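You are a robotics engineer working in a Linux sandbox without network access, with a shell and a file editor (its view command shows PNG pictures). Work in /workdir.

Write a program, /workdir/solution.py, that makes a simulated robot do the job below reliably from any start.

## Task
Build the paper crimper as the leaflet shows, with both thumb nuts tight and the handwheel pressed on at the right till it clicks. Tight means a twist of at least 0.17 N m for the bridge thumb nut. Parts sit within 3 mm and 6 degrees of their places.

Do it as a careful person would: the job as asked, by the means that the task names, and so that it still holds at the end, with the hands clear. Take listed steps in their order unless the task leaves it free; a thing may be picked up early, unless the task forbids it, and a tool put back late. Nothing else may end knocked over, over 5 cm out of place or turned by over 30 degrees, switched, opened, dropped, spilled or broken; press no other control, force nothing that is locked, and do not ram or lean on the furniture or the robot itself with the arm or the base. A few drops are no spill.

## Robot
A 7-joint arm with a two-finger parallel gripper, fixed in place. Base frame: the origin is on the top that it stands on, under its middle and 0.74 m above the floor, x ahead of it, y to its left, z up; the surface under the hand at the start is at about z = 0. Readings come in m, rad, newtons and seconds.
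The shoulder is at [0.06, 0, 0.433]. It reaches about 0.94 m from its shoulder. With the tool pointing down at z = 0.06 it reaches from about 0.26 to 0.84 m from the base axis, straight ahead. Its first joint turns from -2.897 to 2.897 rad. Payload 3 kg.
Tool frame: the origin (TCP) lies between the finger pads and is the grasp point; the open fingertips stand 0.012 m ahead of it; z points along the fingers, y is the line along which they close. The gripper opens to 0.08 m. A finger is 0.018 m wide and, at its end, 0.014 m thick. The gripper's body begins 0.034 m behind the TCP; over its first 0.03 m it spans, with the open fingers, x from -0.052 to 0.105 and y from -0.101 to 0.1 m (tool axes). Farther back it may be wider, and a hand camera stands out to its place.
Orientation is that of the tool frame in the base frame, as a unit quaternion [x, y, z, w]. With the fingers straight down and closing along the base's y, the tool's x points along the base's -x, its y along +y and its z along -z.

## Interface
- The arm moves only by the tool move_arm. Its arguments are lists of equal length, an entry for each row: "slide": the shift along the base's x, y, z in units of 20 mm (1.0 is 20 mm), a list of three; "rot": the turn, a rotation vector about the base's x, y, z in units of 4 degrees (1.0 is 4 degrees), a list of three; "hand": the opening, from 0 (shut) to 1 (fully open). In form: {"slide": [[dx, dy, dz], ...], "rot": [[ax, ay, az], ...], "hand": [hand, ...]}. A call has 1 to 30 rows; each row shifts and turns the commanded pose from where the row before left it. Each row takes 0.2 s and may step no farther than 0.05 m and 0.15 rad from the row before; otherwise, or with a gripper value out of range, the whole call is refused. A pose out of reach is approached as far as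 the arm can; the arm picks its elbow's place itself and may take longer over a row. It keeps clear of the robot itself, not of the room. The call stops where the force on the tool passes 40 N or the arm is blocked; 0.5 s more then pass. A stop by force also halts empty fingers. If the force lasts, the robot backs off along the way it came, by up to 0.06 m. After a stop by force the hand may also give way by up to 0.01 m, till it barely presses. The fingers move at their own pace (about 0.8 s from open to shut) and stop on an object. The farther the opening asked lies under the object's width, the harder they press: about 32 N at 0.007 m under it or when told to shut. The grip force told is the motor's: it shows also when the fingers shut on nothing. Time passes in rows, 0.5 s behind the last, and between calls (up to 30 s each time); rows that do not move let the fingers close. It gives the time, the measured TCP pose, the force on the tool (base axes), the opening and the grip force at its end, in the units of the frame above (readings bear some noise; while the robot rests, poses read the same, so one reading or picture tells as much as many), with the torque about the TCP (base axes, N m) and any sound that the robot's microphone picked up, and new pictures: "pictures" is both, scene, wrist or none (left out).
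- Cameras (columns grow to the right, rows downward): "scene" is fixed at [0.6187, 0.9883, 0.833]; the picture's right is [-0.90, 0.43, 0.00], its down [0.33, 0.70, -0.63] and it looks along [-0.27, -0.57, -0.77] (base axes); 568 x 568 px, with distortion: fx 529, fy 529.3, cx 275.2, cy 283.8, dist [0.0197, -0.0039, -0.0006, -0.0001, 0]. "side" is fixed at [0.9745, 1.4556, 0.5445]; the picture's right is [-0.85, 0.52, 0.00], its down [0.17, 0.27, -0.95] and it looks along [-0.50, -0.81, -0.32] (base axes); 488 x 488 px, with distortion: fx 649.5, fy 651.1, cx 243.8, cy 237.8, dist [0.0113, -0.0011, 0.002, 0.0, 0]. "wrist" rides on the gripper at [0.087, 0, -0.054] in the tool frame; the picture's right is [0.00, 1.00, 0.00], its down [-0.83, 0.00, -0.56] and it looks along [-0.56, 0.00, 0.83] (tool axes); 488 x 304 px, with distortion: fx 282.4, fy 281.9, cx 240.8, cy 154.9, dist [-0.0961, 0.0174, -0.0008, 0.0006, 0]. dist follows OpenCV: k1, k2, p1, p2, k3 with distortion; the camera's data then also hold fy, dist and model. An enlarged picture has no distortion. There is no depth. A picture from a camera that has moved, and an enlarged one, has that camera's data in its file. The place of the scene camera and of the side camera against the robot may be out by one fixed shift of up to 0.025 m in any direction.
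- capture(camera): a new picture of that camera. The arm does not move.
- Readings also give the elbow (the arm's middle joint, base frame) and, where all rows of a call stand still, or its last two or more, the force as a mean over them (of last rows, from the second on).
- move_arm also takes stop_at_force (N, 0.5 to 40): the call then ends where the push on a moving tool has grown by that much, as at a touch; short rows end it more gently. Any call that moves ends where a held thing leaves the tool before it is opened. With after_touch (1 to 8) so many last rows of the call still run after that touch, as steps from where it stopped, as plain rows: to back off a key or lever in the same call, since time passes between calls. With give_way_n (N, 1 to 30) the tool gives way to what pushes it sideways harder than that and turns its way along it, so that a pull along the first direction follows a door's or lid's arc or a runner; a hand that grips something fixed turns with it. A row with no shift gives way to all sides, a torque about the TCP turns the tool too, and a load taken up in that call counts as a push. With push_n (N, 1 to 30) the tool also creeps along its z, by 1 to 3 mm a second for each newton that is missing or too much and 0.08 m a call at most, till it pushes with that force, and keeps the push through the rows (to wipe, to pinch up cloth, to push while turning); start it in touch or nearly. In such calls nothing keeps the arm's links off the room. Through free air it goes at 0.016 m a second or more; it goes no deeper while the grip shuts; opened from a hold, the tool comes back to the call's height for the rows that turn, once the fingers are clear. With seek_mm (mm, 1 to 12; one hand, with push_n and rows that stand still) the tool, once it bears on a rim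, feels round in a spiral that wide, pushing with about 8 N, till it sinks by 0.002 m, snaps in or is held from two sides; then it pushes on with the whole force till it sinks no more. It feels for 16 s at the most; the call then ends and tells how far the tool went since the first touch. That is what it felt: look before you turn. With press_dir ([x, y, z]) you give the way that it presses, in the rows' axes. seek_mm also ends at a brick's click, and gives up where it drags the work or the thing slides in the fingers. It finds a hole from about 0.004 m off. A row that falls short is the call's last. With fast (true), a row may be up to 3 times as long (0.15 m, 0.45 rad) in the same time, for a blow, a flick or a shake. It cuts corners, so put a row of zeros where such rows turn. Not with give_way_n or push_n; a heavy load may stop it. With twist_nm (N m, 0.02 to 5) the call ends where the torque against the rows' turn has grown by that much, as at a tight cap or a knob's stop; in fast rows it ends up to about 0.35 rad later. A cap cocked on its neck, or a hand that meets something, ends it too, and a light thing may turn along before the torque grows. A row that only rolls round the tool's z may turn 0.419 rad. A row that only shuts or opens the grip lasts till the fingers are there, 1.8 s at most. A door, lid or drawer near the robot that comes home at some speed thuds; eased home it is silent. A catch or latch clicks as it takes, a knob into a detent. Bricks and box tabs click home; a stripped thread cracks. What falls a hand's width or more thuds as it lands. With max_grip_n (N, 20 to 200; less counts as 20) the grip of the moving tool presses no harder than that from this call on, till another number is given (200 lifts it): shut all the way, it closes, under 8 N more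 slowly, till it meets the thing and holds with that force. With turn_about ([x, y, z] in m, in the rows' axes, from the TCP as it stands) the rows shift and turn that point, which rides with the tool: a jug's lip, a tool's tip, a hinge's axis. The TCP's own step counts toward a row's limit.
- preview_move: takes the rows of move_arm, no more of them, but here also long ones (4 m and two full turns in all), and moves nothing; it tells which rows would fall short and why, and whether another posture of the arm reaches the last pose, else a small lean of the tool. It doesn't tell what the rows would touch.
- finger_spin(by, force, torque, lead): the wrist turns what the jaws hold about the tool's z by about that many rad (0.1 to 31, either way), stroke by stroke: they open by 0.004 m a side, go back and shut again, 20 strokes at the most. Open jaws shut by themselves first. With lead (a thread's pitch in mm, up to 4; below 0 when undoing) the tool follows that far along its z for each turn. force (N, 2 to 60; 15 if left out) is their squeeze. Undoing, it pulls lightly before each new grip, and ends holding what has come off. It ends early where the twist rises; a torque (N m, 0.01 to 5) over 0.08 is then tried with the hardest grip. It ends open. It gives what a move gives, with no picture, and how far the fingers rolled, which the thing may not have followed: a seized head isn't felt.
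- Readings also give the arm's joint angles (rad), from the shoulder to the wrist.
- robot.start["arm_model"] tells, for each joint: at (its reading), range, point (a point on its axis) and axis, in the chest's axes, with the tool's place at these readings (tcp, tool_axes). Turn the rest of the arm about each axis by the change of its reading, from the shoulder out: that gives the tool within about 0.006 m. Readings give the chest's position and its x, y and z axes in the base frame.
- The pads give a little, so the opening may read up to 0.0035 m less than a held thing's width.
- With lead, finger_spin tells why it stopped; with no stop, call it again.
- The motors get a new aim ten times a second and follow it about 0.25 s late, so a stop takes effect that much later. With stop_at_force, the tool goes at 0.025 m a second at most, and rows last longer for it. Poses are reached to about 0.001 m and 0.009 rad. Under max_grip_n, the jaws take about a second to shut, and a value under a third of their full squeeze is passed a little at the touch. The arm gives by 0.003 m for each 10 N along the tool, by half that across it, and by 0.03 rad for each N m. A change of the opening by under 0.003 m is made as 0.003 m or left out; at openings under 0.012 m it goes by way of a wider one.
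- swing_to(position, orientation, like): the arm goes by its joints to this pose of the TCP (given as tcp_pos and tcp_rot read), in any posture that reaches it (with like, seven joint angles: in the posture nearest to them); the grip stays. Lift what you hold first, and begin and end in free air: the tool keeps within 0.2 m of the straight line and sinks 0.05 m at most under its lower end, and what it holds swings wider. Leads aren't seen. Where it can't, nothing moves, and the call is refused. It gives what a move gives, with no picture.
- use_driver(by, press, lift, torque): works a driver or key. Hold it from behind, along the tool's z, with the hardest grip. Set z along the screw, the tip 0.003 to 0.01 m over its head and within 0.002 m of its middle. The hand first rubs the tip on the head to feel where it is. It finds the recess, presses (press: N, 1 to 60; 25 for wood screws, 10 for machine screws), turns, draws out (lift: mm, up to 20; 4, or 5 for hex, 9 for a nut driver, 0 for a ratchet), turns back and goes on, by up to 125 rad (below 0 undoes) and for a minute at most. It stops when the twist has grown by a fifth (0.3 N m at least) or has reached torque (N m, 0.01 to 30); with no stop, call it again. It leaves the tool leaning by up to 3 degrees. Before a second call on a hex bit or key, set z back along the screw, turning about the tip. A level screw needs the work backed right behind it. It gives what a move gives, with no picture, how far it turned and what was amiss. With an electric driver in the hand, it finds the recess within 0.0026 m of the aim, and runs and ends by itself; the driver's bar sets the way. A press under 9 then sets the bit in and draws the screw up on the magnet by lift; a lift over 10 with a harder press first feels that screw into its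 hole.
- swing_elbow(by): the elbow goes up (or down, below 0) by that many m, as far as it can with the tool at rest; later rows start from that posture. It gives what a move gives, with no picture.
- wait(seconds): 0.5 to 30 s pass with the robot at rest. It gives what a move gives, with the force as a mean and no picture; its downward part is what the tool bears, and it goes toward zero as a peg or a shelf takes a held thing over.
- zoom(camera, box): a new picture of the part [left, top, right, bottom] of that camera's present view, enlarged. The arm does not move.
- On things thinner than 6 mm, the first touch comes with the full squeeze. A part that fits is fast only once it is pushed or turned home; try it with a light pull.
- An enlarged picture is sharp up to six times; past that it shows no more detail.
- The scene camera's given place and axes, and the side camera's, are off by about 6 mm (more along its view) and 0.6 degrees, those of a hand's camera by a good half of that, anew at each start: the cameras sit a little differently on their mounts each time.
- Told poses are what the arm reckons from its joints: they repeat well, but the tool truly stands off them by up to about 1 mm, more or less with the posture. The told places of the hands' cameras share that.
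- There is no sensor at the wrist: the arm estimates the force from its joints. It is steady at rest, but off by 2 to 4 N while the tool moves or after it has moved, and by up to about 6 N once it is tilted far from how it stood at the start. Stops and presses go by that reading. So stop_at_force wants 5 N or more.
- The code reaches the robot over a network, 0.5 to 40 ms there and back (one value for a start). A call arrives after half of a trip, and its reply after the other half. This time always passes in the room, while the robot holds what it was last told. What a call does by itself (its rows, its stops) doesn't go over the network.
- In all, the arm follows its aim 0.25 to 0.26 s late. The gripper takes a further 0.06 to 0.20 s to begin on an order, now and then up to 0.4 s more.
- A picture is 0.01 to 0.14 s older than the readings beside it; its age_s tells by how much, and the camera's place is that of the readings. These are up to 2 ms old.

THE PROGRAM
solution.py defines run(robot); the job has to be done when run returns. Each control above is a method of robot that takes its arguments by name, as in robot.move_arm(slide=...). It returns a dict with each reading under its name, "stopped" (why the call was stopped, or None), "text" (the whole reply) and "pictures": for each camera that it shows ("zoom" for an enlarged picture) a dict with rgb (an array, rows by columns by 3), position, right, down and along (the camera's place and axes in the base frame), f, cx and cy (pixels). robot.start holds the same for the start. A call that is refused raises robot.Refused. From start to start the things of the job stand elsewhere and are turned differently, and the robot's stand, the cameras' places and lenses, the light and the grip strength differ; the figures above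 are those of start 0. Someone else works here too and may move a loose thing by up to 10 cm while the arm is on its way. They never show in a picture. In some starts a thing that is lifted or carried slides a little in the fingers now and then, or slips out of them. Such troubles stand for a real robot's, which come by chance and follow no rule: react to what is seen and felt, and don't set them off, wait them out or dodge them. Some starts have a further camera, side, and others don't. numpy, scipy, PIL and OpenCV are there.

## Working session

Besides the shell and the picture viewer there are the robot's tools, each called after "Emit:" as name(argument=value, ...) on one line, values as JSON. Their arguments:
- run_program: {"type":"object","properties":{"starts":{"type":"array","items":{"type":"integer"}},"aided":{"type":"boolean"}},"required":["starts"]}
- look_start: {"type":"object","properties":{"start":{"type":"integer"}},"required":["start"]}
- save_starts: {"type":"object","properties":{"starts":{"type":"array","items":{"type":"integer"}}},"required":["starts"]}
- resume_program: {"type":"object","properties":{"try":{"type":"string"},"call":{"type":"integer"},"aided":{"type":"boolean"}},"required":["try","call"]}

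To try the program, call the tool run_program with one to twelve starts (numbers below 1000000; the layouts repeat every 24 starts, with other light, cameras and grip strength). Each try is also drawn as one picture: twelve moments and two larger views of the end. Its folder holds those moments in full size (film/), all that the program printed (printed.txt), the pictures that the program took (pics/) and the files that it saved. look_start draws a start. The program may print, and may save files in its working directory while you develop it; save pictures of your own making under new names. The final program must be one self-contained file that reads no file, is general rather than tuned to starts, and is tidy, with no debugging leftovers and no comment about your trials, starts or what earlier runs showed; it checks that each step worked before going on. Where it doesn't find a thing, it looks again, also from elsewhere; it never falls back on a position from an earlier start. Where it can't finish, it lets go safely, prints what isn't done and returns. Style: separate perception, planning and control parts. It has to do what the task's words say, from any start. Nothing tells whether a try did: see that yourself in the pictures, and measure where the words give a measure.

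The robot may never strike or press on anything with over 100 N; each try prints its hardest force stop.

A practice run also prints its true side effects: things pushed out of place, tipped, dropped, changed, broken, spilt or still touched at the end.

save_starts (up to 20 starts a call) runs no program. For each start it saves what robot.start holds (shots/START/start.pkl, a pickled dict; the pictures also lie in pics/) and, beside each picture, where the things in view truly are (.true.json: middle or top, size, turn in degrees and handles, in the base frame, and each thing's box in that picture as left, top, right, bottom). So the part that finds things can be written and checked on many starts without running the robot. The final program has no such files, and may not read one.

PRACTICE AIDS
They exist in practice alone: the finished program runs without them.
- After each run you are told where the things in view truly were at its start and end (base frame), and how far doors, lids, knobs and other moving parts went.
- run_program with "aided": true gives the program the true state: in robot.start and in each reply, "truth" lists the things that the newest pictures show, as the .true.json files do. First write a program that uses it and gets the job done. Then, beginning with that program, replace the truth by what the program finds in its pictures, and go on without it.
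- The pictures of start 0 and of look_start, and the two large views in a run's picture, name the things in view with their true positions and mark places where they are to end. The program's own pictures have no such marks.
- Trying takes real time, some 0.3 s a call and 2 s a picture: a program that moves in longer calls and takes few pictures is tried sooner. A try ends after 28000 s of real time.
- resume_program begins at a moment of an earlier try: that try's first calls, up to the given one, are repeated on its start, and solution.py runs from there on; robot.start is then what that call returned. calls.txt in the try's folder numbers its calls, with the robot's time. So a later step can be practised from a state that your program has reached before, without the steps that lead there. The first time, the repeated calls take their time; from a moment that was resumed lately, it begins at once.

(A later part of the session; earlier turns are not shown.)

```bash
cd /workdir; wc -l src/*; cat src/i_job.py
```

```text
   176 src/a_geometry.py
   394 src/b_models.py
   306 src/c_vision.py
   348 src/d_search.py
   211 src/e_world.py
   521 src/f_planning.py
   160 src/g_control.py
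   228 src/h_scout.py
   303 src/i_job.py
  2647 total
# ================================================================================================
# The job
# ================================================================================================

ATTEMPTS = 12
NUT_TWIST = 0.3           # N m: well over what is asked for, as the arm feels a twist roughly
NUT_PROOFS = (0.3, 0.25, 0.2)     # a weak grip slips on the nut before it reaches the first
WHEEL_PUSH = 22           # N at the most


class Builder:
    """Does the leaflet's steps, looking before and after each move that matters."""

    def __init__(self, robot):
        self.arm, self.world = Arm(robot), World()
        self.planner = Planner(robot.start, self.world)
        self.pilot = Pilot(self.arm, self.world, self.planner)
        self.scout = Scout(robot, self.pilot)
        self.offered = False      # whether the present step's part may be in its seat

    # -- Taking parts up and putting them down -----------------------------------------------------

    def approach(self, thing, view, plan):
        """Goes to the stand-off of one of the picks that plan gives, and gives that pick or None."""
        kind = thing.kind
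        for _ in range(3):
            pick = next((pick for pick in plan(thing) if self.pilot.try_travel(pick.stand_off)
                         and self.pilot.can_go_on(pick.tool, pick.lifted)), None)
            if pick is None:
                return None
            self.scout.review(thing, view)
            placing = kind.nearest(straightened(kind, thing.pose), pick.tool @ pick.in_hand)
            refined = replace(pick, tool=placing @ inverse(pick.in_hand))
            distance, angle = apart(pick.tool, refined.tool)
            if distance < 2 * MM and angle < 3:
                return refined
        raise Setback(f"the {kind.name} can't be made out well enough")

    def take(self, thing, pick):
        """From the stand-off: closes in, grips and lifts."""
        arm, kind = self.arm, thing.kind
        arm.grip(pick.width + PLAY)
        arrived = (arm.glide(pick.tool @ pose((0, 0, -0.035)), stop_at_force=15)
                   and arm.glide(pick.tool, step=5 * MM, stop_at_force=9))
        if arrived:
            arm.settle(pick.tool)
            arm.grip(0)
        if not arrived or not -4.5 * MM < arm.opening - pick.width < 1.5 * MM:
            self.planner.failures.append(pick.tool)
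            self.world.stray = thing.middle
            self.world.strikes += [thing] * (arm.opening < 3 * MM)
            arm.grip(min(max(arm.opening, pick.width) + PLAY, FULL_OPENING))
            arm.glide(pick.stand_off)
            raise Setback(f"the jaws didn't get round the {kind.name}")
        self.world.loose.remove(thing)
        self.pilot.held, self.pilot.width = Thing(kind, pick.in_hand), pick.width
        self.pilot.check(arm.glide(pick.lifted, step=6 * MM))

    def let_go(self):
        self.arm.grip(self.pilot.width + PLAY)
        self.pilot.held = None

    def put_down(self):
        """Sets the held part on a bare place of the mat, if it can so that it is gripped better."""
        arm, held, width = self.arm, self.pilot.held, self.pilot.width
        self.scout.measure_held()
        here = Thing(held.kind, arm.tool @ held.pose)
        for release, rest in self.planner.ways_to_put_down(here, held.pose, width):
            tool = release @ inverse(held.pose)
            if self.pilot.try_travel(shifted(tool, UP * 0.03)):
                break
        else:
            self.pilot.rise()
            raise Setback(f"there is no place for the {held.kind.name}")
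        self.scout.measure_held()
        height = held.kind.foot(tool @ held.pose) - held.kind.foot(release)
        arm.glide(shifted(tool, -UP * (height + 0.7 * MM)), step=2 * MM, stop_at_force=7)
        self.pilot.check()
        self.let_go()
        self.offered = False
        self.world.loose.append(Thing(held.kind, rest, 2.0, 3 * MM))
        self.pilot.retreat()

    def clear_away(self, thing):
        """Moves a part that is in the way, unless a close look is needed first or it can't be."""
        was_doubtful, view = thing.doubt, self.scout.inspect(thing)
        if view is None or was_doubtful:
            return True
        pick = self.approach(thing, view, self.planner.staging_picks)
        if pick is not None:
            self.take(thing, pick)
            self.put_down()
        return pick is not None

    def fetch(self, step):
        """Gets the step's part into the jaws, with a grip that lets it go into its seat."""
        planner = self.planner
        for _ in range(6):
            thing, view = self.scout.locate(step.kind)
            pick = self.approach(thing, view, lambda part: planner.useful_picks(part, step))
            if pick is not None:
                self.take(thing, pick)
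                if planner.seating(step, pick.in_hand, pick.width, least=0.5 * MM) is not None:
                    return
                self.put_down()
            elif (other := planner.hindrance(thing, step)) is None or not self.clear_away(other):
                break
        self.world.strikes += [thing, thing]
        planner.failures.clear()
        raise Setback(f"the {step.kind.name} can't be gripped")

    # -- Setting parts in ------------------------------------------------------------------------

    def aim(self, station):
        """The tool pose that puts the held part at this pose in the frame."""
        return self.world.frame.pose @ station @ inverse(self.pilot.held.pose)

    def stations(self, step, in_hand):
        """The way into its seat of a part that is held so."""
        seat = self.planner.seating(step, in_hand, self.pilot.width, self.arm.joints)
        if seat is None:
            raise Setback(f"the {step.kind.name} needs another grip")
        return step.stations(seat)

    def check_grip(self, step):
        """Looks at the held part, and makes sure that the grip still does for its seat."""
        held, before = self.pilot.held, self.pilot.held.pose
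        if not self.scout.measure_held():
            raise Setback(f"the {held.kind.name} can't be made out in the jaws")
        distance, angle = apart(before, held.pose)
        if distance > 1.5 * MM or angle > 2:
            self.stations(step, held.pose)

    def line_up(self, step, station):
        """Brings the held part to a pose in the frame, by sight."""
        for _ in range(4):
            self.check_grip(step)
            self.scout.measure_frame()
            distance, angle = apart(self.aim(station), self.arm.tool)
            self.pilot.check(self.arm.settle(self.aim(station)))
            if distance < 1.5 * MM and angle < 1.5:
                return
        raise Setback(f"the {step.kind.name} doesn't keep still in the jaws")

    def bring(self, step):
        """Takes the held part to the first halt on its way. Gives the stations of that way."""
        for last_try in (False, True):
            stations = self.stations(step, self.pilot.held.pose)
            self.pilot.travel(self.aim(stations[0]))
            if self.scout.measure_frame() or last_try:
                return stations
            self.scout.confirm_frame()

    def set_in(self, step):
        """Brings the held part over the frame and feels it into its place."""
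        arm = self.arm
        *halts, end = self.bring(step)
        self.check_grip(step)
        way_out = [self.aim(halt) for halt in halts[::-1]]
        try:
            self.offered = True
            self.pilot.check(arm.glide(*way_out[::-1], stop_at_force=20))
            for _ in range(2):
                self.line_up(step, halts[-1])
                if self.enter(step, end):
                    return
                self.pilot.check(arm.glide(self.aim(halts[-1]), step=4 * MM))
            raise Setback(f"the {step.kind.name} jams")
        except Setback:
            arm.glide(*[tool for tool in way_out if tool[2, 3] > arm.tool[2, 3] - 5 * MM], stop_at_force=30)
            raise

    def enter(self, step, end):
        """Slides the held part along the last of its way. Tells whether it got there."""
        arm, goal = self.arm, self.aim(end)
        inward = -self.world.frame.pose[:3, :3] @ step.outward
        leeway = 5 * MM if step.kind is WHEEL else 1.8 * MM
        arm.heard = ""
        arm.glide(goal, step=1.6 * MM, stop_at_force=8 if step.kind is NUT else 14)
        self.pilot.check()
        if difference(arm.tool, goal)[:3] @ inward > leeway:
            arm.seek(inward)
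            self.pilot.check()
        there = difference(arm.tool, goal)[:3] @ inward < leeway and apart(arm.tool, goal)[0] < 9 * MM
        return there and (step.kind is not WHEEL or self.press_on(inward))

    def press_on(self, inward):
        """Presses the held wheel a little harder each time. Tells whether it clicked."""
        arm = self.arm
        start, pushed = arm.tool[:3, 3], 0.0
        while "snap" not in arm.heard and pushed < 0.02 and -arm.force @ inward < WHEEL_PUSH:
            pushed += 1.4 * MM
            if not arm.push(inward * 1.4 * MM):
                break
        else:
            arm.push(inward * ((arm.tool[:3, 3] - start) @ inward - pushed))
        return "snap" in arm.heard

    def start_thread(self, step):
        """Gives the held nut its first turn, about its stud."""
        stud = self.world.frame.pose @ step.seat
        turns = [pose(-UP * THREAD_PITCH * angle / (2 * np.pi), -UP * angle)
                 for angle in np.linspace(0, FIRST_TURN, 28)[1:]]
        self.arm.follow([stud @ turn @ inverse(stud) @ self.arm.tool for turn in turns],
                        twist_nm=1.5 * NUT_TWIST)

    def withdraw(self, step):
        """Lets go, and takes the hand back along the step's way."""
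        self.let_go()
        way = (step.way[::-1] - step.outward * step.short) @ self.world.frame.pose[:3, :3].T * MM
        self.pilot.check(self.arm.glide(*[shifted(self.arm.tool, shift) for shift in way]))

    def install(self, step):
        """Sets the held part in and lets it go. Where that fails, puts it down to grip it anew."""
        try:
            self.set_in(step)
        except Setback:
            if self.pilot.held is not None:
                self.put_down()
            raise
        if step.kind is NUT:
            self.start_thread(step)
        self.withdraw(step)

    # -- Tightening a nut --------------------------------------------------------------------------

    def turn_down(self, angle):
        """Turns a nut by this angle at the most. Tells whether it then withstands a twist."""
        for _ in range(3):
            if self.arm.spin(angle / 3, NUT_TWIST):
                break
        return any(self.arm.spin(1.0, twist) for twist in NUT_PROOFS)

    def tighten(self, step, gap):
        """Screws down a nut that stands this far above its seat, and proves its twist."""
        arm = self.arm
        deep_grip = pose((0, 0, FINGERTIP + 2.3 * MM)) @ POINTING_DOWN
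        self.pilot.width = NUT.widths[1] * MM
        self.let_go()
        nut = shifted(self.stations(step, deep_grip)[-1], UP * (gap - step.short * MM))
        grip = self.world.frame.pose @ nut @ inverse(deep_grip)
        self.pilot.travel(shifted(grip, UP * 0.035))
        try:
            self.pilot.check(arm.glide(grip, step=5 * MM, stop_at_force=9) and arm.settle(grip))
            proven = self.turn_down(2 * np.pi * (gap + 1.2 * MM) / THREAD_PITCH)
        finally:
            self.withdraw(step)
        if not proven or self.scout.seat_gap(step) > 2 * MM:
            raise Setback("the thumb nut isn't tight")

    # -- The whole -------------------------------------------------------------------------------

    def do(self, step):
        """One attempt at a step, from whatever the attempt before it has left."""
        if self.pilot.held is not None:
            self.put_down()
        gap = self.scout.seat_gap(step) if self.offered else np.inf
        if gap == np.inf:
            self.offered = False
            self.fetch(step)
            self.install(step)
            gap = self.scout.seat_gap(step)
        if gap == np.inf:
            self.offered, self.world.stray = False, self.world.frame.middle
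            raise Setback(f"the {step.kind.name} isn't in its seat")
        if step.kind is NUT:
            self.tighten(step, gap)
        if step.kind is WHEEL and "snap" not in self.arm.heard:
            raise Setback("the handwheel hasn't clicked")
        self.offered = False
        self.world.note_step_done()

    def build(self):
        persist(self.scout.prepare)
        for step in STEPS:
            persist(self.do, step)

    def finish(self):
        """Leaves the hand empty and clear of the work."""
        if self.pilot.held is not None:
            self.put_down()
        if self.world.mat is not None:
            self.scout.park()


def persist(action, *arguments):
    """Tries an action again after any setback, and gives up after the last attempt."""
    for _ in range(ATTEMPTS):
        try:
            return action(*arguments)
        except Exception as setback:
            print(f"Setback: {setback}.")
    raise Setback("too many setbacks")


def run(robot):
    builder = Builder(robot)
    with suppress(Setback):
        builder.build()
    with suppress(Setback):
        persist(builder.finish)
    left = [step.kind.name for step in STEPS[builder.world.done:]]
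    print(f"Not done: {', '.join(left)}." if left else "The paper crimper is built.")
```

```bash
cd /workdir; cat src/f_planning.py
```

```text
# ================================================================================================
# Planning: reach, clearance, grips and routes
# ================================================================================================

STAND_OFF = 0.06          # from here the hand takes its last look at a part, and closes in
LIFT = 0.025
ARM_ROOM = 7 * MM         # between the arm's links and anything else
FIRST_TURN = 3.8          # rad by which a nut is turned onto its stud before it is let go


class Kinematics:
    """The arm's joints, from the model that the robot tells."""
    GIRTHS = np.array([0.07] * 8 + [0.051] * 2)     # the arm's radius round its skeleton's points

    def __init__(self, start):
        model, chest = start["arm_model"], pose(start["chest position"])
        self.readings = np.array(model["at"])
        self.points, self.axes = carry(chest, np.array(model["point"])), unit(np.array(model["axis"]))
        self.tool = chest @ from_axes(model["tcp"], *model["tool_axes"])
        self.low, self.high = (np.array(model["range"]) + (0.07, -0.07)).T
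        self.low[3] = 0.51                        # the elbow stays bent,
        self.low[2], self.high[2] = -0.8, 0.8     # and nearly over the line from shoulder to hand

    def forward(self, joints):
        """For each row of joint angles: the tool's pose, and the places and axes of the joints."""
        link = np.tile(np.eye(4), (len(joints), 1, 1))
        points, axes = [], []
        for angles, point, axis in zip((joints - self.readings).T, self.points, self.axes):
            points.append(link[:, :3, :3] @ point + link[:, :3, 3])
            axes.append(link[:, :3, :3] @ axis)
            link[:, :3, :3] = link[:, :3, :3] @ Rotation.from_rotvec(np.outer(angles, axis)).as_matrix()
            link[:, :3, 3] = points[-1] - link[:, :3, :3] @ point
        return link @ self.tool, np.stack(points, 1), np.stack(axes, 1)

    def skeleton(self, joints):
        """For each posture, points that run along the inside of the elbow and the forearm."""
        _, points, axes = self.forward(joints)
        elbow, wrist = points[:, 3], points[:, 5]
        behind = [start + axis * ((elbow - start) * axis).sum(1, keepdims=True)
                  for start, axis in ((points[:, 1], axes[:, 2]), (wrist, axes[:, 4]))]
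        beside = [elbow + side * 0.05 * axes[:, 3] for side in SIDES]
        forearm = np.linspace(behind[1], wrist, 5)
        bulge = forearm[3:] + 0.08 * axes[:, 5]
        return np.stack([behind[0], *beside, *forearm, *bulge], axis=1)

    def outward(self, places):
        """The level vector from the first joint's axis to each place."""
        return (places - self.points[0]) * (1, 1, 0)

    def solve(self, tools, seeds=None, rounds=32):
        """Joint angles for the tool poses, and how much each strains the arm: inf out of reach."""
        joints = np.zeros((len(tools), 7)) + ([0, 0.5, 0, 1.9, 0, 0.8, 0] if seeds is None else seeds)
        if seeds is None:
            joints[:, 0] = np.radians(heading(self.outward(tools[:, :3, 3]).T))
            roll = joints[:, 0] - np.radians(heading(tools[:, :3, 1].T) - 90)
            lowest = (self.low[6] + self.high[6]) / 2 - np.pi
            joints[:, 6] = (roll - lowest) % (2 * np.pi) + lowest
        joints = np.clip(joints, self.low, self.high)
        scale = np.repeat([1, 0.3], 3)
        for remaining in range(rounds, 0, -1):
            reached, points, axes = self.forward(joints)
            errors = difference(reached, tools) * scale
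            rates = np.concatenate([np.cross(axes, reached[:, None, :3, 3] - points), axes], 2) * scale
            relief = -0.2 * joints * (0, 0, 1, 0, 1, 0, 0) * (remaining > 10)
            steps = damped_steps(rates, errors, relief)
            free = ~((joints <= self.low) & (steps < 0) | (joints >= self.high) & (steps > 0))
            steps = damped_steps(rates * free[..., None], errors, relief * free)
            steps /= np.maximum(np.abs(steps).max(1, keepdims=True) / 0.4, 1)
            joints = np.clip(joints + steps, self.low, self.high)
        slack = np.minimum(joints - self.low, self.high - joints)
        strain = 1.5 * (ramp(slack, 0.4, 0) ** 2).sum(1) + 0.5 * (joints[:, [2, 4]] ** 2).sum(1)
        return joints, np.where(np.linalg.norm(errors, axis=1) < 0.5 * MM, strain, np.inf)


def damped_steps(rates, errors, relief):
    """The joint steps nearest to relief that undo the errors."""
    errors = errors - np.einsum("nji,nj->ni", rates, relief)
    normal = np.swapaxes(rates, 1, 2) @ rates + 1e-4 * np.eye(6)
    return (rates @ np.linalg.solve(normal, errors[..., None]))[..., 0] + relief


@dataclass
class Grips:
    """Ways to hold a thing: tool poses in its own frame. A family shares one orientation."""
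    tools: np.ndarray
    widths: np.ndarray
    costs: np.ndarray
    families: np.ndarray

    def __getitem__(self, chosen):
        return Grips(self.tools[chosen], self.widths[chosen], self.costs[chosen], self.families[chosen])

    def __len__(self):
        return len(self.costs)

    def at(self, placings):
        """The tool poses: a row for each pose of the thing, a column for each grip."""
        return np.array(placings)[:, None] @ self.tools

    @staticmethod
    def only(in_hand, width):
        return Grips(inverse(in_hand)[None], np.array([width]), np.zeros(1), np.zeros(1, int))

    def best_of_families(self, costs, cell=np.inf):
        """The cheapest grip of each family, or of each family in each cell of the thing."""
        order = np.argsort(costs)
        order = order[np.isfinite(costs[order])]
        groups = np.column_stack([self.families, np.rint(self.tools[:, :3, 3] / cell) + 0.0])
        return order[np.sort(np.unique(groups[order], axis=0, return_index=True)[1])]


def gripped_face(kind, axis):
    """Points, a millimetre apart, where a pad may touch a kind, and the way round a curved face."""
    closing, steps = np.eye(3)[axis], spread(0.05, MM)
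    face = grid(steps, steps) @ [np.cross(closing, UP), UP]
    girth = np.zeros(3) if kind.spindle is None else np.cross(kind.spindle, closing)
    face = np.array(kind.waist) * MM + face[np.abs(face @ girth) < 1e-6]
    return face[kind.shape.within(face + closing * (kind.widths[axis] / 2 - 0.6) * MM).any(1)], girth


@cache
def grips_of(kind):
    """All grips that put enough of the pads on a kind's faces."""
    offsets = grid(spread(20 * MM, 5 * MM), [0], np.arange(0, -28 * MM, -MM))
    shifts = np.array([pose(offset) for offset in offsets])
    off_centre = 1.5 * np.abs(offsets[:, 0]) / min(kind.shape.radius, 0.04) - 15 * offsets[:, 2]
    tools, widths, shares = [], [], []
    for axis, width in kind.widths.items():
        face, girth = gripped_face(kind, axis)
        contacts = []
        for closing, pitch in itertools.product(np.outer(SIDES, np.eye(3)[axis]), range(0, 360, 10)):
            base = from_axes(np.array(kind.waist) * MM, np.cross(UP, closing), closing, -UP)
            base = base @ turned(AXIS_Y, pitch)
            rims = carry(inverse(base), face + 4 * MM * np.outer(SIDES, girth)[:, None])
            x, _, z = np.moveaxis(rims - offsets[:, None, None], 3, 0)
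            on_pad = (np.abs(x) < PAD_HALF) & (z > -8 * MM) & (z < FINGERTIP - MM / 2)
            contacts.extend(on_pad.all(1).sum(1))
            tools.extend(base @ shifts)
        widths += [width * MM] * len(contacts)
        shares.extend(np.divide(contacts, max(contacts)))
    shares, families = np.array(shares), np.arange(len(tools)) // len(offsets)
    costs = 1.5 * (1 - shares) + 3 * (shares <= 0.25) + np.resize(off_centre, len(tools))
    grips = Grips(np.array(tools), np.array(widths), costs, families)[shares > 0.14]
    return grips[PALM_BOXES.gap(grips.tools, kind.boxes, 3 * MM) > 2 * MM]


def spins(kind, placing, span):
    """The poses of a round thing that differ by a turn about its axis alone."""
    if kind.spindle is None:
        return [placing]
    return [placing @ turned(kind.spindle, angle) for angle in range(0, span, 15)]


class Style(NamedTuple):
    """A way to put a part down."""
    tipping: bool             # whether it may be let go other than upright
    drop: float               # from how high it may be let go


STYLES = [Style(False, 0), Style(True, 0), Style(True, 0.025)]


@cache
def landings(kind, tipping):
    """Poses in which a kind may be let go on the mat, each with the pose in which it settles.

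    Without tipping it is let go upright; with it, also in other rests and tilted out of them."""
    rests = [twin for up in kind.rests[:None if tipping else 1]
             for twin in kind.alike(lying(kind, up, 0, MAT_TOP))]
    if tipping and kind.spindle is not None:
        rests += [rest @ turned(kind.spindle, 180) for rest in rests]
    pairs = [(rest, rest) for rest in rests]
    centre = kind.shape.filling.mean(0)
    tilts = np.outer(SIDES, (10, 20, 35, 48, 62, 78)).ravel()
    for rest, axis, degrees in itertools.product(rests * tipping, kind.widths, tilts):
        turn = rest[:3, axis] * np.radians(degrees)
        shares = np.linspace(0, 1 + 6 / abs(degrees), 9)
        ups = [about_middle(kind, rest, share * turn)[2, :3] for share in shares]
        if abs(turn[2]) < 0.01 and (np.diff([kind.depth(up) + centre @ up for up in ups]) > 0).all():
            release = about_middle(kind, rest, turn)
            release[2, 3] = MAT_TOP + kind.depth(release[2, :3])
            pairs.append((release, rest))
    return pairs


@dataclass
class Pick:
    tool: np.ndarray
    opening: float            # of the jaws as they come
    width: float              # of the thing between them once they are shut
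    lying: np.ndarray         # the thing in the tool frame, as it lies
    in_hand: np.ndarray       # and as the jaws hold it
    cost: float
    upward: bool = True       # whether the hand leaves straight up, or else the way it came

    @property
    def stand_off(self):
        return self.tool @ pose((0, 0, -STAND_OFF))

    @property
    def way_out(self):
        if self.upward:
            return [shifted(self.tool, UP * LIFT)]
        return [shifted(tool, UP * 5 * MM) for tool in (self.tool, self.stand_off)]


@dataclass
class Route:
    rise: list                # tool poses, straight up
    swings: list              # tool poses and their postures, to go to by the joints
    fall: list                # tool poses, straight down


class Planner:
    def __init__(self, start, world):
        self.kinematics, self.world = Kinematics(start), world
        self.least_height = 0.1       # for crossing the bench; raised once the arm has met something
        self.failures = []            # tool poses at which a pick has failed

    # -- Routes ----------------------------------------------------------------------------------

    def clearance(self, tools, boxes, obstacles, enough):
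        """The gap between what the arm carries and the obstacles or the mat, for each pose."""
        return np.minimum(boxes.gap(tools, obstacles, enough), boxes.lowest(tools) - MAT_TOP)

    def elbow_room(self, postures, obstacles):
        """For each posture, how far the arm's links are from the obstacles and the mat."""
        points = self.kinematics.skeleton(postures)
        distances = np.minimum(obstacles.distances(points).min(2), points[..., 2] - MAT_TOP)
        return (distances - self.kinematics.GIRTHS).min(1)

    def has_room(self, joints, tools):
        """Whether the arm's links stay clear when the tool goes on from this posture."""
        postures = self.kinematics.solve(np.array(tools), joints, 10)[0]
        return self.elbow_room(postures, self.world.obstacles()).min() > ARM_ROOM

    def ladder(self, tool, joints):
        """Poses and postures that rise from these, away from the near or far end of the reach."""
        rises = np.arange(15) * 0.03
        outward = self.kinematics.outward(tool[:3, 3])
        radius = np.linalg.norm(outward)
        shifts = np.clip(np.clip(radius, 0.33, 0.68) - radius, -0.4 * rises, 0.8 * rises)
        rungs = np.array([shifted(tool, rise * UP + shift * unit(outward)) for rise, shift in zip(rises, shifts)])
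        postures, strain = self.kinematics.solve(rungs, joints, 10)
        count = 1 + np.isfinite(strain[1:]).cumprod().sum()
        return rungs[:count], postures[:count]

    def swings(self, start, end):
        """Postures that divide a straight line of the joints so that no part of it bulges much."""
        for count in range(1, 6):
            postures = np.linspace(start, end, 8 * count + 1)
            places = self.kinematics.forward(postures)[0][:, :3, 3]
            pieces = [places[first:first + 9] for first in range(0, 8 * count, 8)]
            if all(np.linalg.norm(piece - np.linspace(piece[0], piece[-1], 9), axis=1).max() < 0.12
                   and piece[:, 2].min() > piece[[0, -1], 2].min() - 0.03 for piece in pieces):
                break
        return postures[8::8]

    def route(self, joints, goal, boxes):
        """The lowest clear way from this posture to a tool pose, or None."""
        goal_joints, strain = self.kinematics.solve(goal[None])
        obstacles = self.world.obstacles()
        if not np.isfinite(strain[0]) or self.elbow_room(goal_joints, obstacles)[0] < ARM_ROOM:
            return None
        start = self.kinematics.forward(joints[None])[0][0]
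        ladders = self.ladder(start, joints), self.ladder(goal, goal_joints[0])
        at_ends = self.clearance(np.array([start, goal]), boxes, obstacles, 0.03) - 2 * MM
        elbow_room = self.elbow_room(np.array([joints, goal_joints[0]]), obstacles).min() - 5 * MM
        lowest = max(min(start[2, 3], goal[2, 3]) - 0.01, self.least_height)
        for room, height in itertools.product((0.025, 0.005), np.arange(lowest, 0.5, 0.03)):
            (rise, up), (fall, down) = ([part[:np.searchsorted(ladder[0][:, 2, 3], height) + 1] for part in ladder]
                                        for ladder in ladders)
            across = np.linspace(up[-1], down[-1], int(np.abs(up[-1] - down[-1]).max() / 0.04) + 2)
            postures = np.vstack([across, up, (up[1:] + up[:-1]) / 2, down, (down[1:] + down[:-1]) / 2])
            tools = self.kinematics.forward(postures)[0]
            from_ends = np.linalg.norm(tools[:, None, :3, 3] - [start[:3, 3], goal[:3, 3]], axis=2)
            needed = np.minimum((at_ends + 6 * room * from_ends).min(1), room)
            needed[:len(across)] = np.maximum(needed[:len(across)], 0.012)
            if ((self.clearance(tools, boxes, obstacles, 0.03) >= needed).all()
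                    and self.elbow_room(postures, obstacles).min() > min(elbow_room, ARM_ROOM + room)):
                swings = self.swings(up[-1], down[-1])
                ends = [*self.kinematics.forward(swings)[0][:-1], fall[-1]]
                return Route(list(rise[1:]), list(zip(ends, swings)), list(fall[-2::-1]))
        return None

    def parking(self, joints, eye):
        """Tool poses in which the arm hides little of the mat from a fixed camera, the best first."""
        tools = np.array([turned(UP, bearing) @ pose((radius, 0, height)) @ POINTING_DOWN
                          for bearing in range(-120, 121, 15) for radius in (0.42, 0.55) for height in (0.36, 0.48)])
        postures, strain = self.kinematics.solve(tools)
        hands = (tools[:, None] @ PALM_BOXES.poses)[..., :3, 3]
        bulk = np.concatenate([self.kinematics.skeleton(postures), hands, tools[:, None, :3, 3]], axis=1)
        rays = unit(np.insert(spots_on(self.world.mat, 0.08, 0.04), 2, 0, axis=1) - eye)
        misses = np.linalg.norm(np.cross((bulk - eye)[:, :, None], rays), axis=-1).min(1)
        costs = strain + 20 * (misses < 0.11).mean(1) + 0.3 * np.abs(postures - joints)[:, :4].max(1)
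        roomy = hand_boxes(FULL_OPENING).gap(tools, self.world.obstacles(), 0.1) > 0.06
        return [tools[index] for index in np.argsort(costs) if roomy[index]]

    def viewpoints(self, joints, boxes, mount, thing, distance, pitches=(20, 0, 35)):
        """Tool poses from which the wrist camera sees a thing, the handiest first."""
        tools, costs = [], []
        for yaw, pitch, stretch in itertools.product(range(0, 360, 20), pitches, (1, 1.3, 1.7)):
            tool = turned(UP, yaw) @ POINTING_DOWN @ turned(AXIS_Y, pitch)
            aim = carry(tool @ mount, UP * distance * stretch)
            tools.append(shifted(tool, thing.middle - aim))
            costs.append(0.3 * pitches.index(pitch) + 1.5 * (stretch - 1))
        tools = np.array(tools)
        postures, strain = self.kinematics.solve(tools)
        gaps = self.clearance(tools, boxes, self.world.obstacles(), 0.04)
        costs += strain + 0.3 * np.abs(postures - joints).max(1) + np.where(gaps < 0.025, np.inf, 0)
        filling, blockers = carry(thing.pose, thing.kind.shape.filling), self.world.blockers(thing)
        for index in np.flatnonzero(np.isfinite(costs)):
            costs[index] += 5 * (1 - unhidden(filling, (tools[index] @ mount)[:3, 3], blockers).mean())
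        return [tools[index] for index in np.argsort(costs) if np.isfinite(costs[index])]

    # -- Grips -----------------------------------------------------------------------------------

    def handling(self, tools, grips, obstacles, least, roomy, most_lean=0.6, play=PLAY):
        """What each tool pose (a column for each grip) costs: inf where it can't be."""
        lean, roll = 1 + tools[..., 2, 2], tools[..., 2, 1] ** 2
        costs = np.where((lean < most_lean) & (roll < 0.52), 3 * lean + 5 * roll, np.inf)
        mat = MAT.boxes.grown(np.array([3, 3, 0]) * MM).placed(self.world.mat)
        for width in np.unique(grips.widths):
            hand = hand_boxes(width + play)
            rows, columns = np.nonzero(np.isfinite(costs) & (grips.widths == width))
            held = tools[rows, columns]
            above = np.minimum(hand.lowest(held), hand.gap(held, mat, 4 * MM))
            gaps = np.full(len(held), -1.0)
            gaps[above > 1.5 * MM] = hand.gap(held[above > 1.5 * MM], obstacles, roomy)
            costs[rows, columns] += np.where(gaps < least, np.inf, ramp(gaps, roomy, least)
                                             + 0.3 * ramp(above, 3.5 * MM, 1.5 * MM))
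        rows, columns = np.nonzero(np.isfinite(costs))
        if len(rows):
            _, leaders, members = np.unique(grips.families[columns] * len(tools) + rows,
                                            return_index=True, return_inverse=True)
            seeds = self.kinematics.solve(tools[rows, columns][leaders])[0]
            room = self.elbow_room(seeds, obstacles)
            cramped = np.where(room < ARM_ROOM, np.inf, 3 * ramp(room, 0.035, ARM_ROOM))
            strain = self.kinematics.solve(tools[rows, columns], seeds[members], 7)[1]
            costs[rows, columns] += strain + cramped[members]
        return costs

    def passable(self, stations, boxes, obstacles, least):
        """Whether the tool can go straight from each of these poses to the next."""
        tools = np.array([stations[0]] + [tool for start, end in zip(stations, stations[1:])
                                          for tool in between(start, end, 0.01)])
        first, strain = self.kinematics.solve(tools[:1])
        if not np.isfinite(strain[0]) or boxes.gap(tools, obstacles, 0.01).min() < least:
            return False
        postures, strain = self.kinematics.solve(tools, first[0])
        return np.isfinite(strain).all() and self.elbow_room(postures, obstacles).min() > ARM_ROOM

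    def workable(self, thing, pick):
        """Whether the hand can close in for a pick, and leave with the thing."""
        others, load = self.world.obstacles(thing), thing.kind.boxes.placed(pick.in_hand)
        way = np.array([pick.tool, *between(pick.way_out[0], pick.way_out[-1], 0.01)])
        gaps = load.gap(way, others, 0.01)
        return gaps.min() > min(gaps[0], 0) - MM and self.passable(
            [pick.stand_off, pick.tool, *pick.way_out], hand_boxes(pick.opening), others, 0)

    def picks(self, thing, grips, onward, skew=None):
        """Picks of a thing, the best first; onward gives what each grip costs after the pick.

        With a skew (degrees), the jaws come wider and askew, and line the thing up as they shut."""
        kind, rough = thing.kind, skew is not None
        placings = spins(kind, straightened(kind, thing.pose, 30 if rough else 2.5), 180)
        tools, play = grips.at(placings), PLAY
        if rough:
            tools[..., :3, :3] = turned(UP, skew)[:3, :3] @ tools[..., :3, :3]
            play += (6 + 0.9 * abs(skew)) * MM
        obstacles = self.world.obstacles(None if rough else thing)
        costs = self.handling(tools, grips, obstacles, 1.5 * MM, 8 * MM, play=play) + grips.costs
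        usable = np.isfinite(costs).any(0)
        if not usable.any():
            return
        grips, tools, costs = grips[usable], tools[:, usable], costs[:, usable]
        costs = costs + onward(grips) + play / 0.03
        for failure in self.failures:
            costs[np.abs((tools - failure) * (1, 1, 1, 15)).max((2, 3)) < 0.45] = np.inf
        options = [(costs[row, column], row, column) for row in range(len(placings))
                   for column in grips.best_of_families(costs[row])]
        for cost, row, column in sorted(options)[:25]:
            tool, width = tools[row, column], grips.widths[column]
            pick = Pick(tool, width + play, width, inverse(tool) @ placings[row],
                        inverse(grips.tools[column]), cost)
            choices = (choice for choice in (pick, replace(pick, upward=False))
                       if self.workable(thing, choice))
            yield from itertools.islice(choices, 1)

    def seat_costs(self, step, grips, least):
        """The ways in which a part can sit in its seat, and what each grip costs for each."""
        kind = step.kind
        seats = [spun for seat in kind.alike(step.seat) for spun in spins(kind, seat, 360)]
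        placings = [self.world.frame.pose @ step.stations(seat)[-1] for seat in seats]
        costs = self.handling(grips.at(placings), grips, self.world.obstacles(), least, 4 * MM)
        costs[:, np.abs(grips.tools[:, next(iter(kind.widths)), 1]) < 0.7] = np.inf
        if kind is NUT:           # it is turned about the tool's own axis
            nuts = inverse(grips.tools)
            costs[:, (np.abs(nuts[:, 2, 2]) < 0.996) | (np.abs(nuts[:, 0, 3]) > 4 * MM)] = np.inf
        if kind is WHEEL:         # with the camera over the bridge, the shaft is hidden from it
            costs += 1.5 * (grips.tools[:, 0, 0] < 0)
        return seats, costs

    def seating(self, step, in_hand, width, joints=None, least=-0.4 * MM):
        """The best way for a held part to sit in its seat, or None if the grip allows none."""
        seats, costs = self.seat_costs(step, Grips.only(in_hand, width), least)
        frame, costs = self.world.frame.pose, costs[:, 0]
        if joints is not None:
            postures = self.kinematics.solve(frame @ np.array(seats) @ inverse(in_hand))[0]
            wound_up = (self.kinematics.low[6] + self.kinematics.high[6] - FIRST_TURN) / 2
            costs += (3 * np.abs(postures[:, 6] - wound_up) if step.kind is NUT
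                      else 0.3 * np.abs(postures - joints).max(1))
        for index in np.argsort(costs)[:min(np.isfinite(costs).sum(), 4)]:
            way = [frame @ station @ inverse(in_hand) for station in step.stations(seats[index])]
            if self.passable(way, hand_boxes(width), self.world.obstacles(), least):
                return seats[index]
        return None

    def direct_picks(self, thing, step):
        """Picks with which the part goes straight into its seat."""
        def onward(grips):
            with self.world.without([thing]):
                return self.seat_costs(step, grips, 0.6 * MM)[1].min(0)

        for pick in self.picks(thing, grips_of(thing.kind), onward):
            with self.world.without([thing]):
                seat = self.seating(step, pick.in_hand, pick.width, least=0.5 * MM)
            if seat is not None:
                yield pick

    # -- Putting a part down, to grip it anew ------------------------------------------------------

    def resting_places(self, kind, near, apart_from):
        """A few bare places on the mat, well within reach."""
        places = np.column_stack([self.world.bare[:, :2], np.full(len(self.world.bare), 0.02)])
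        obstacles = self.world.obstacles(apart_from)
        radii = np.linalg.norm(self.kinematics.outward(places), axis=1)
        tall = Boxes(obstacles.poses, obstacles.halves + (0, 0, 0.04))
        costs = (3 * ramp(self.world.bare[:, 2], kind.shape.radius + 0.025, kind.shape.radius - 0.015)
                 + 3 * ramp(tall.distances(places).min(1), kind.shape.radius + 0.06, kind.shape.radius)
                 + 20 * np.maximum(np.abs(radii - 0.48) - 0.13, 0) + np.linalg.norm(places - near, axis=1))
        chosen = []
        for place in places[np.argsort(costs)]:
            if len(chosen) < 3 and all(np.linalg.norm(place - other) > 0.08 for other in chosen):
                chosen.append(place)
        return [place * (1, 1, 0) for place in chosen]

    def rest_costs(self, thing, grips, tipping, drop):
        """Landings of a part on the mat (see landings), and what each grip costs for each."""
        kind, pairs, extras = thing.kind, [], []
        places = self.resting_places(kind, thing.middle, thing)[:2 if tipping else 3]
        for rank, place in enumerate(places):
            for yaw, (release, rest) in itertools.product(range(0, 360, 45 if tipping else 30),
                                                          landings(kind, tipping)):
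                pairs.append(pose(place) @ turned(UP, yaw) @ [shifted(release, UP * drop), rest])
                extras.append(0.4 * rank + kind.tilt(rest) / 20 + apart(release, rest)[1] / 20)
        if not pairs:
            raise Setback("no bare place is seen on the mat")
        pairs, obstacles = np.array(pairs), self.world.obstacles(thing)
        gaps = np.minimum(*[kind.boxes.gap(pairs[:, end], obstacles, 0.01) for end in (0, 1)])
        costs = self.handling(grips.at(pairs[:, 0]), grips, obstacles, 4 * MM, 0.02,
                              1.1 if tipping else 0.6)
        return pairs, costs + np.where(gaps < 8 * MM, np.inf, extras)[:, None]

    def restings(self, thing, in_hand, width, style):
        """The best few landings of a held part."""
        pairs, costs = self.rest_costs(thing, Grips.only(in_hand, width), *style)
        return pairs[np.argsort(costs[:, 0])[:min(np.isfinite(costs).sum(), 8)]]

    def useful_restings(self, thing, in_hand, width, style):
        """Landings after which a held part is more upright or can be gripped for its seat."""
        kind, step = thing.kind, self.world.steps_left(thing.kind)[0]
        for release, rest in self.restings(thing, in_hand, width, style):
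            with self.world.without([thing]):
                useful = (kind.tilt(rest) < kind.tilt(thing.pose) - 25
                          or any(self.direct_picks(Thing(kind, rest), step)))
            if useful:
                yield release, rest

    def ways_to_put_down(self, thing, in_hand, width):
        """The useful landings of a held part, and then the others."""
        for choose, style in itertools.product((self.useful_restings, self.restings), STYLES):
            yield from choose(thing, in_hand, width, style)

    def moving_picks(self, thing, style, skew=None):
        """Picks with which the part can be put down elsewhere."""
        def onward(grips):
            costs = np.full(len(grips), np.inf)
            firsts = grips.best_of_families(grips.costs, 0.018 if style.tipping else np.inf)
            costs[firsts] = self.rest_costs(thing, grips[firsts], *style)[1].min(0)
            return costs

        return itertools.islice(self.picks(thing, grips_of(thing.kind), onward, skew), 6)

    def staging_picks(self, thing):
        """Picks with which the part can be put down in a better place, or a better way up."""
        for style in STYLES:
            for pick in self.moving_picks(thing, style):
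                if any(self.useful_restings(thing, pick.in_hand, pick.width, style)):
                    yield pick

    def freeing_picks(self, thing):
        """Picks of any sort that get a part out of a tight place."""
        picks = [pick for skew in (None, *spread(45, 15))
                 for pick in self.moving_picks(thing, STYLES[1], skew)]
        return sorted(picks, key=lambda pick: pick.cost)

    def useful_picks(self, thing, step):
        yield from itertools.islice(self.direct_picks(thing, step), 8)
        yield from self.staging_picks(thing)

    def hindrance(self, thing, step):
        """The loose neighbour that has to go before a thing can be gripped, or None."""
        near = self.world.neighbours(thing, 0.2)
        for gone in [[other] for other in near] + [near] * (len(near) > 1):
            with self.world.without(gone):
                if any(self.useful_picks(thing, step)):
                    return gone[0]
        return None
```

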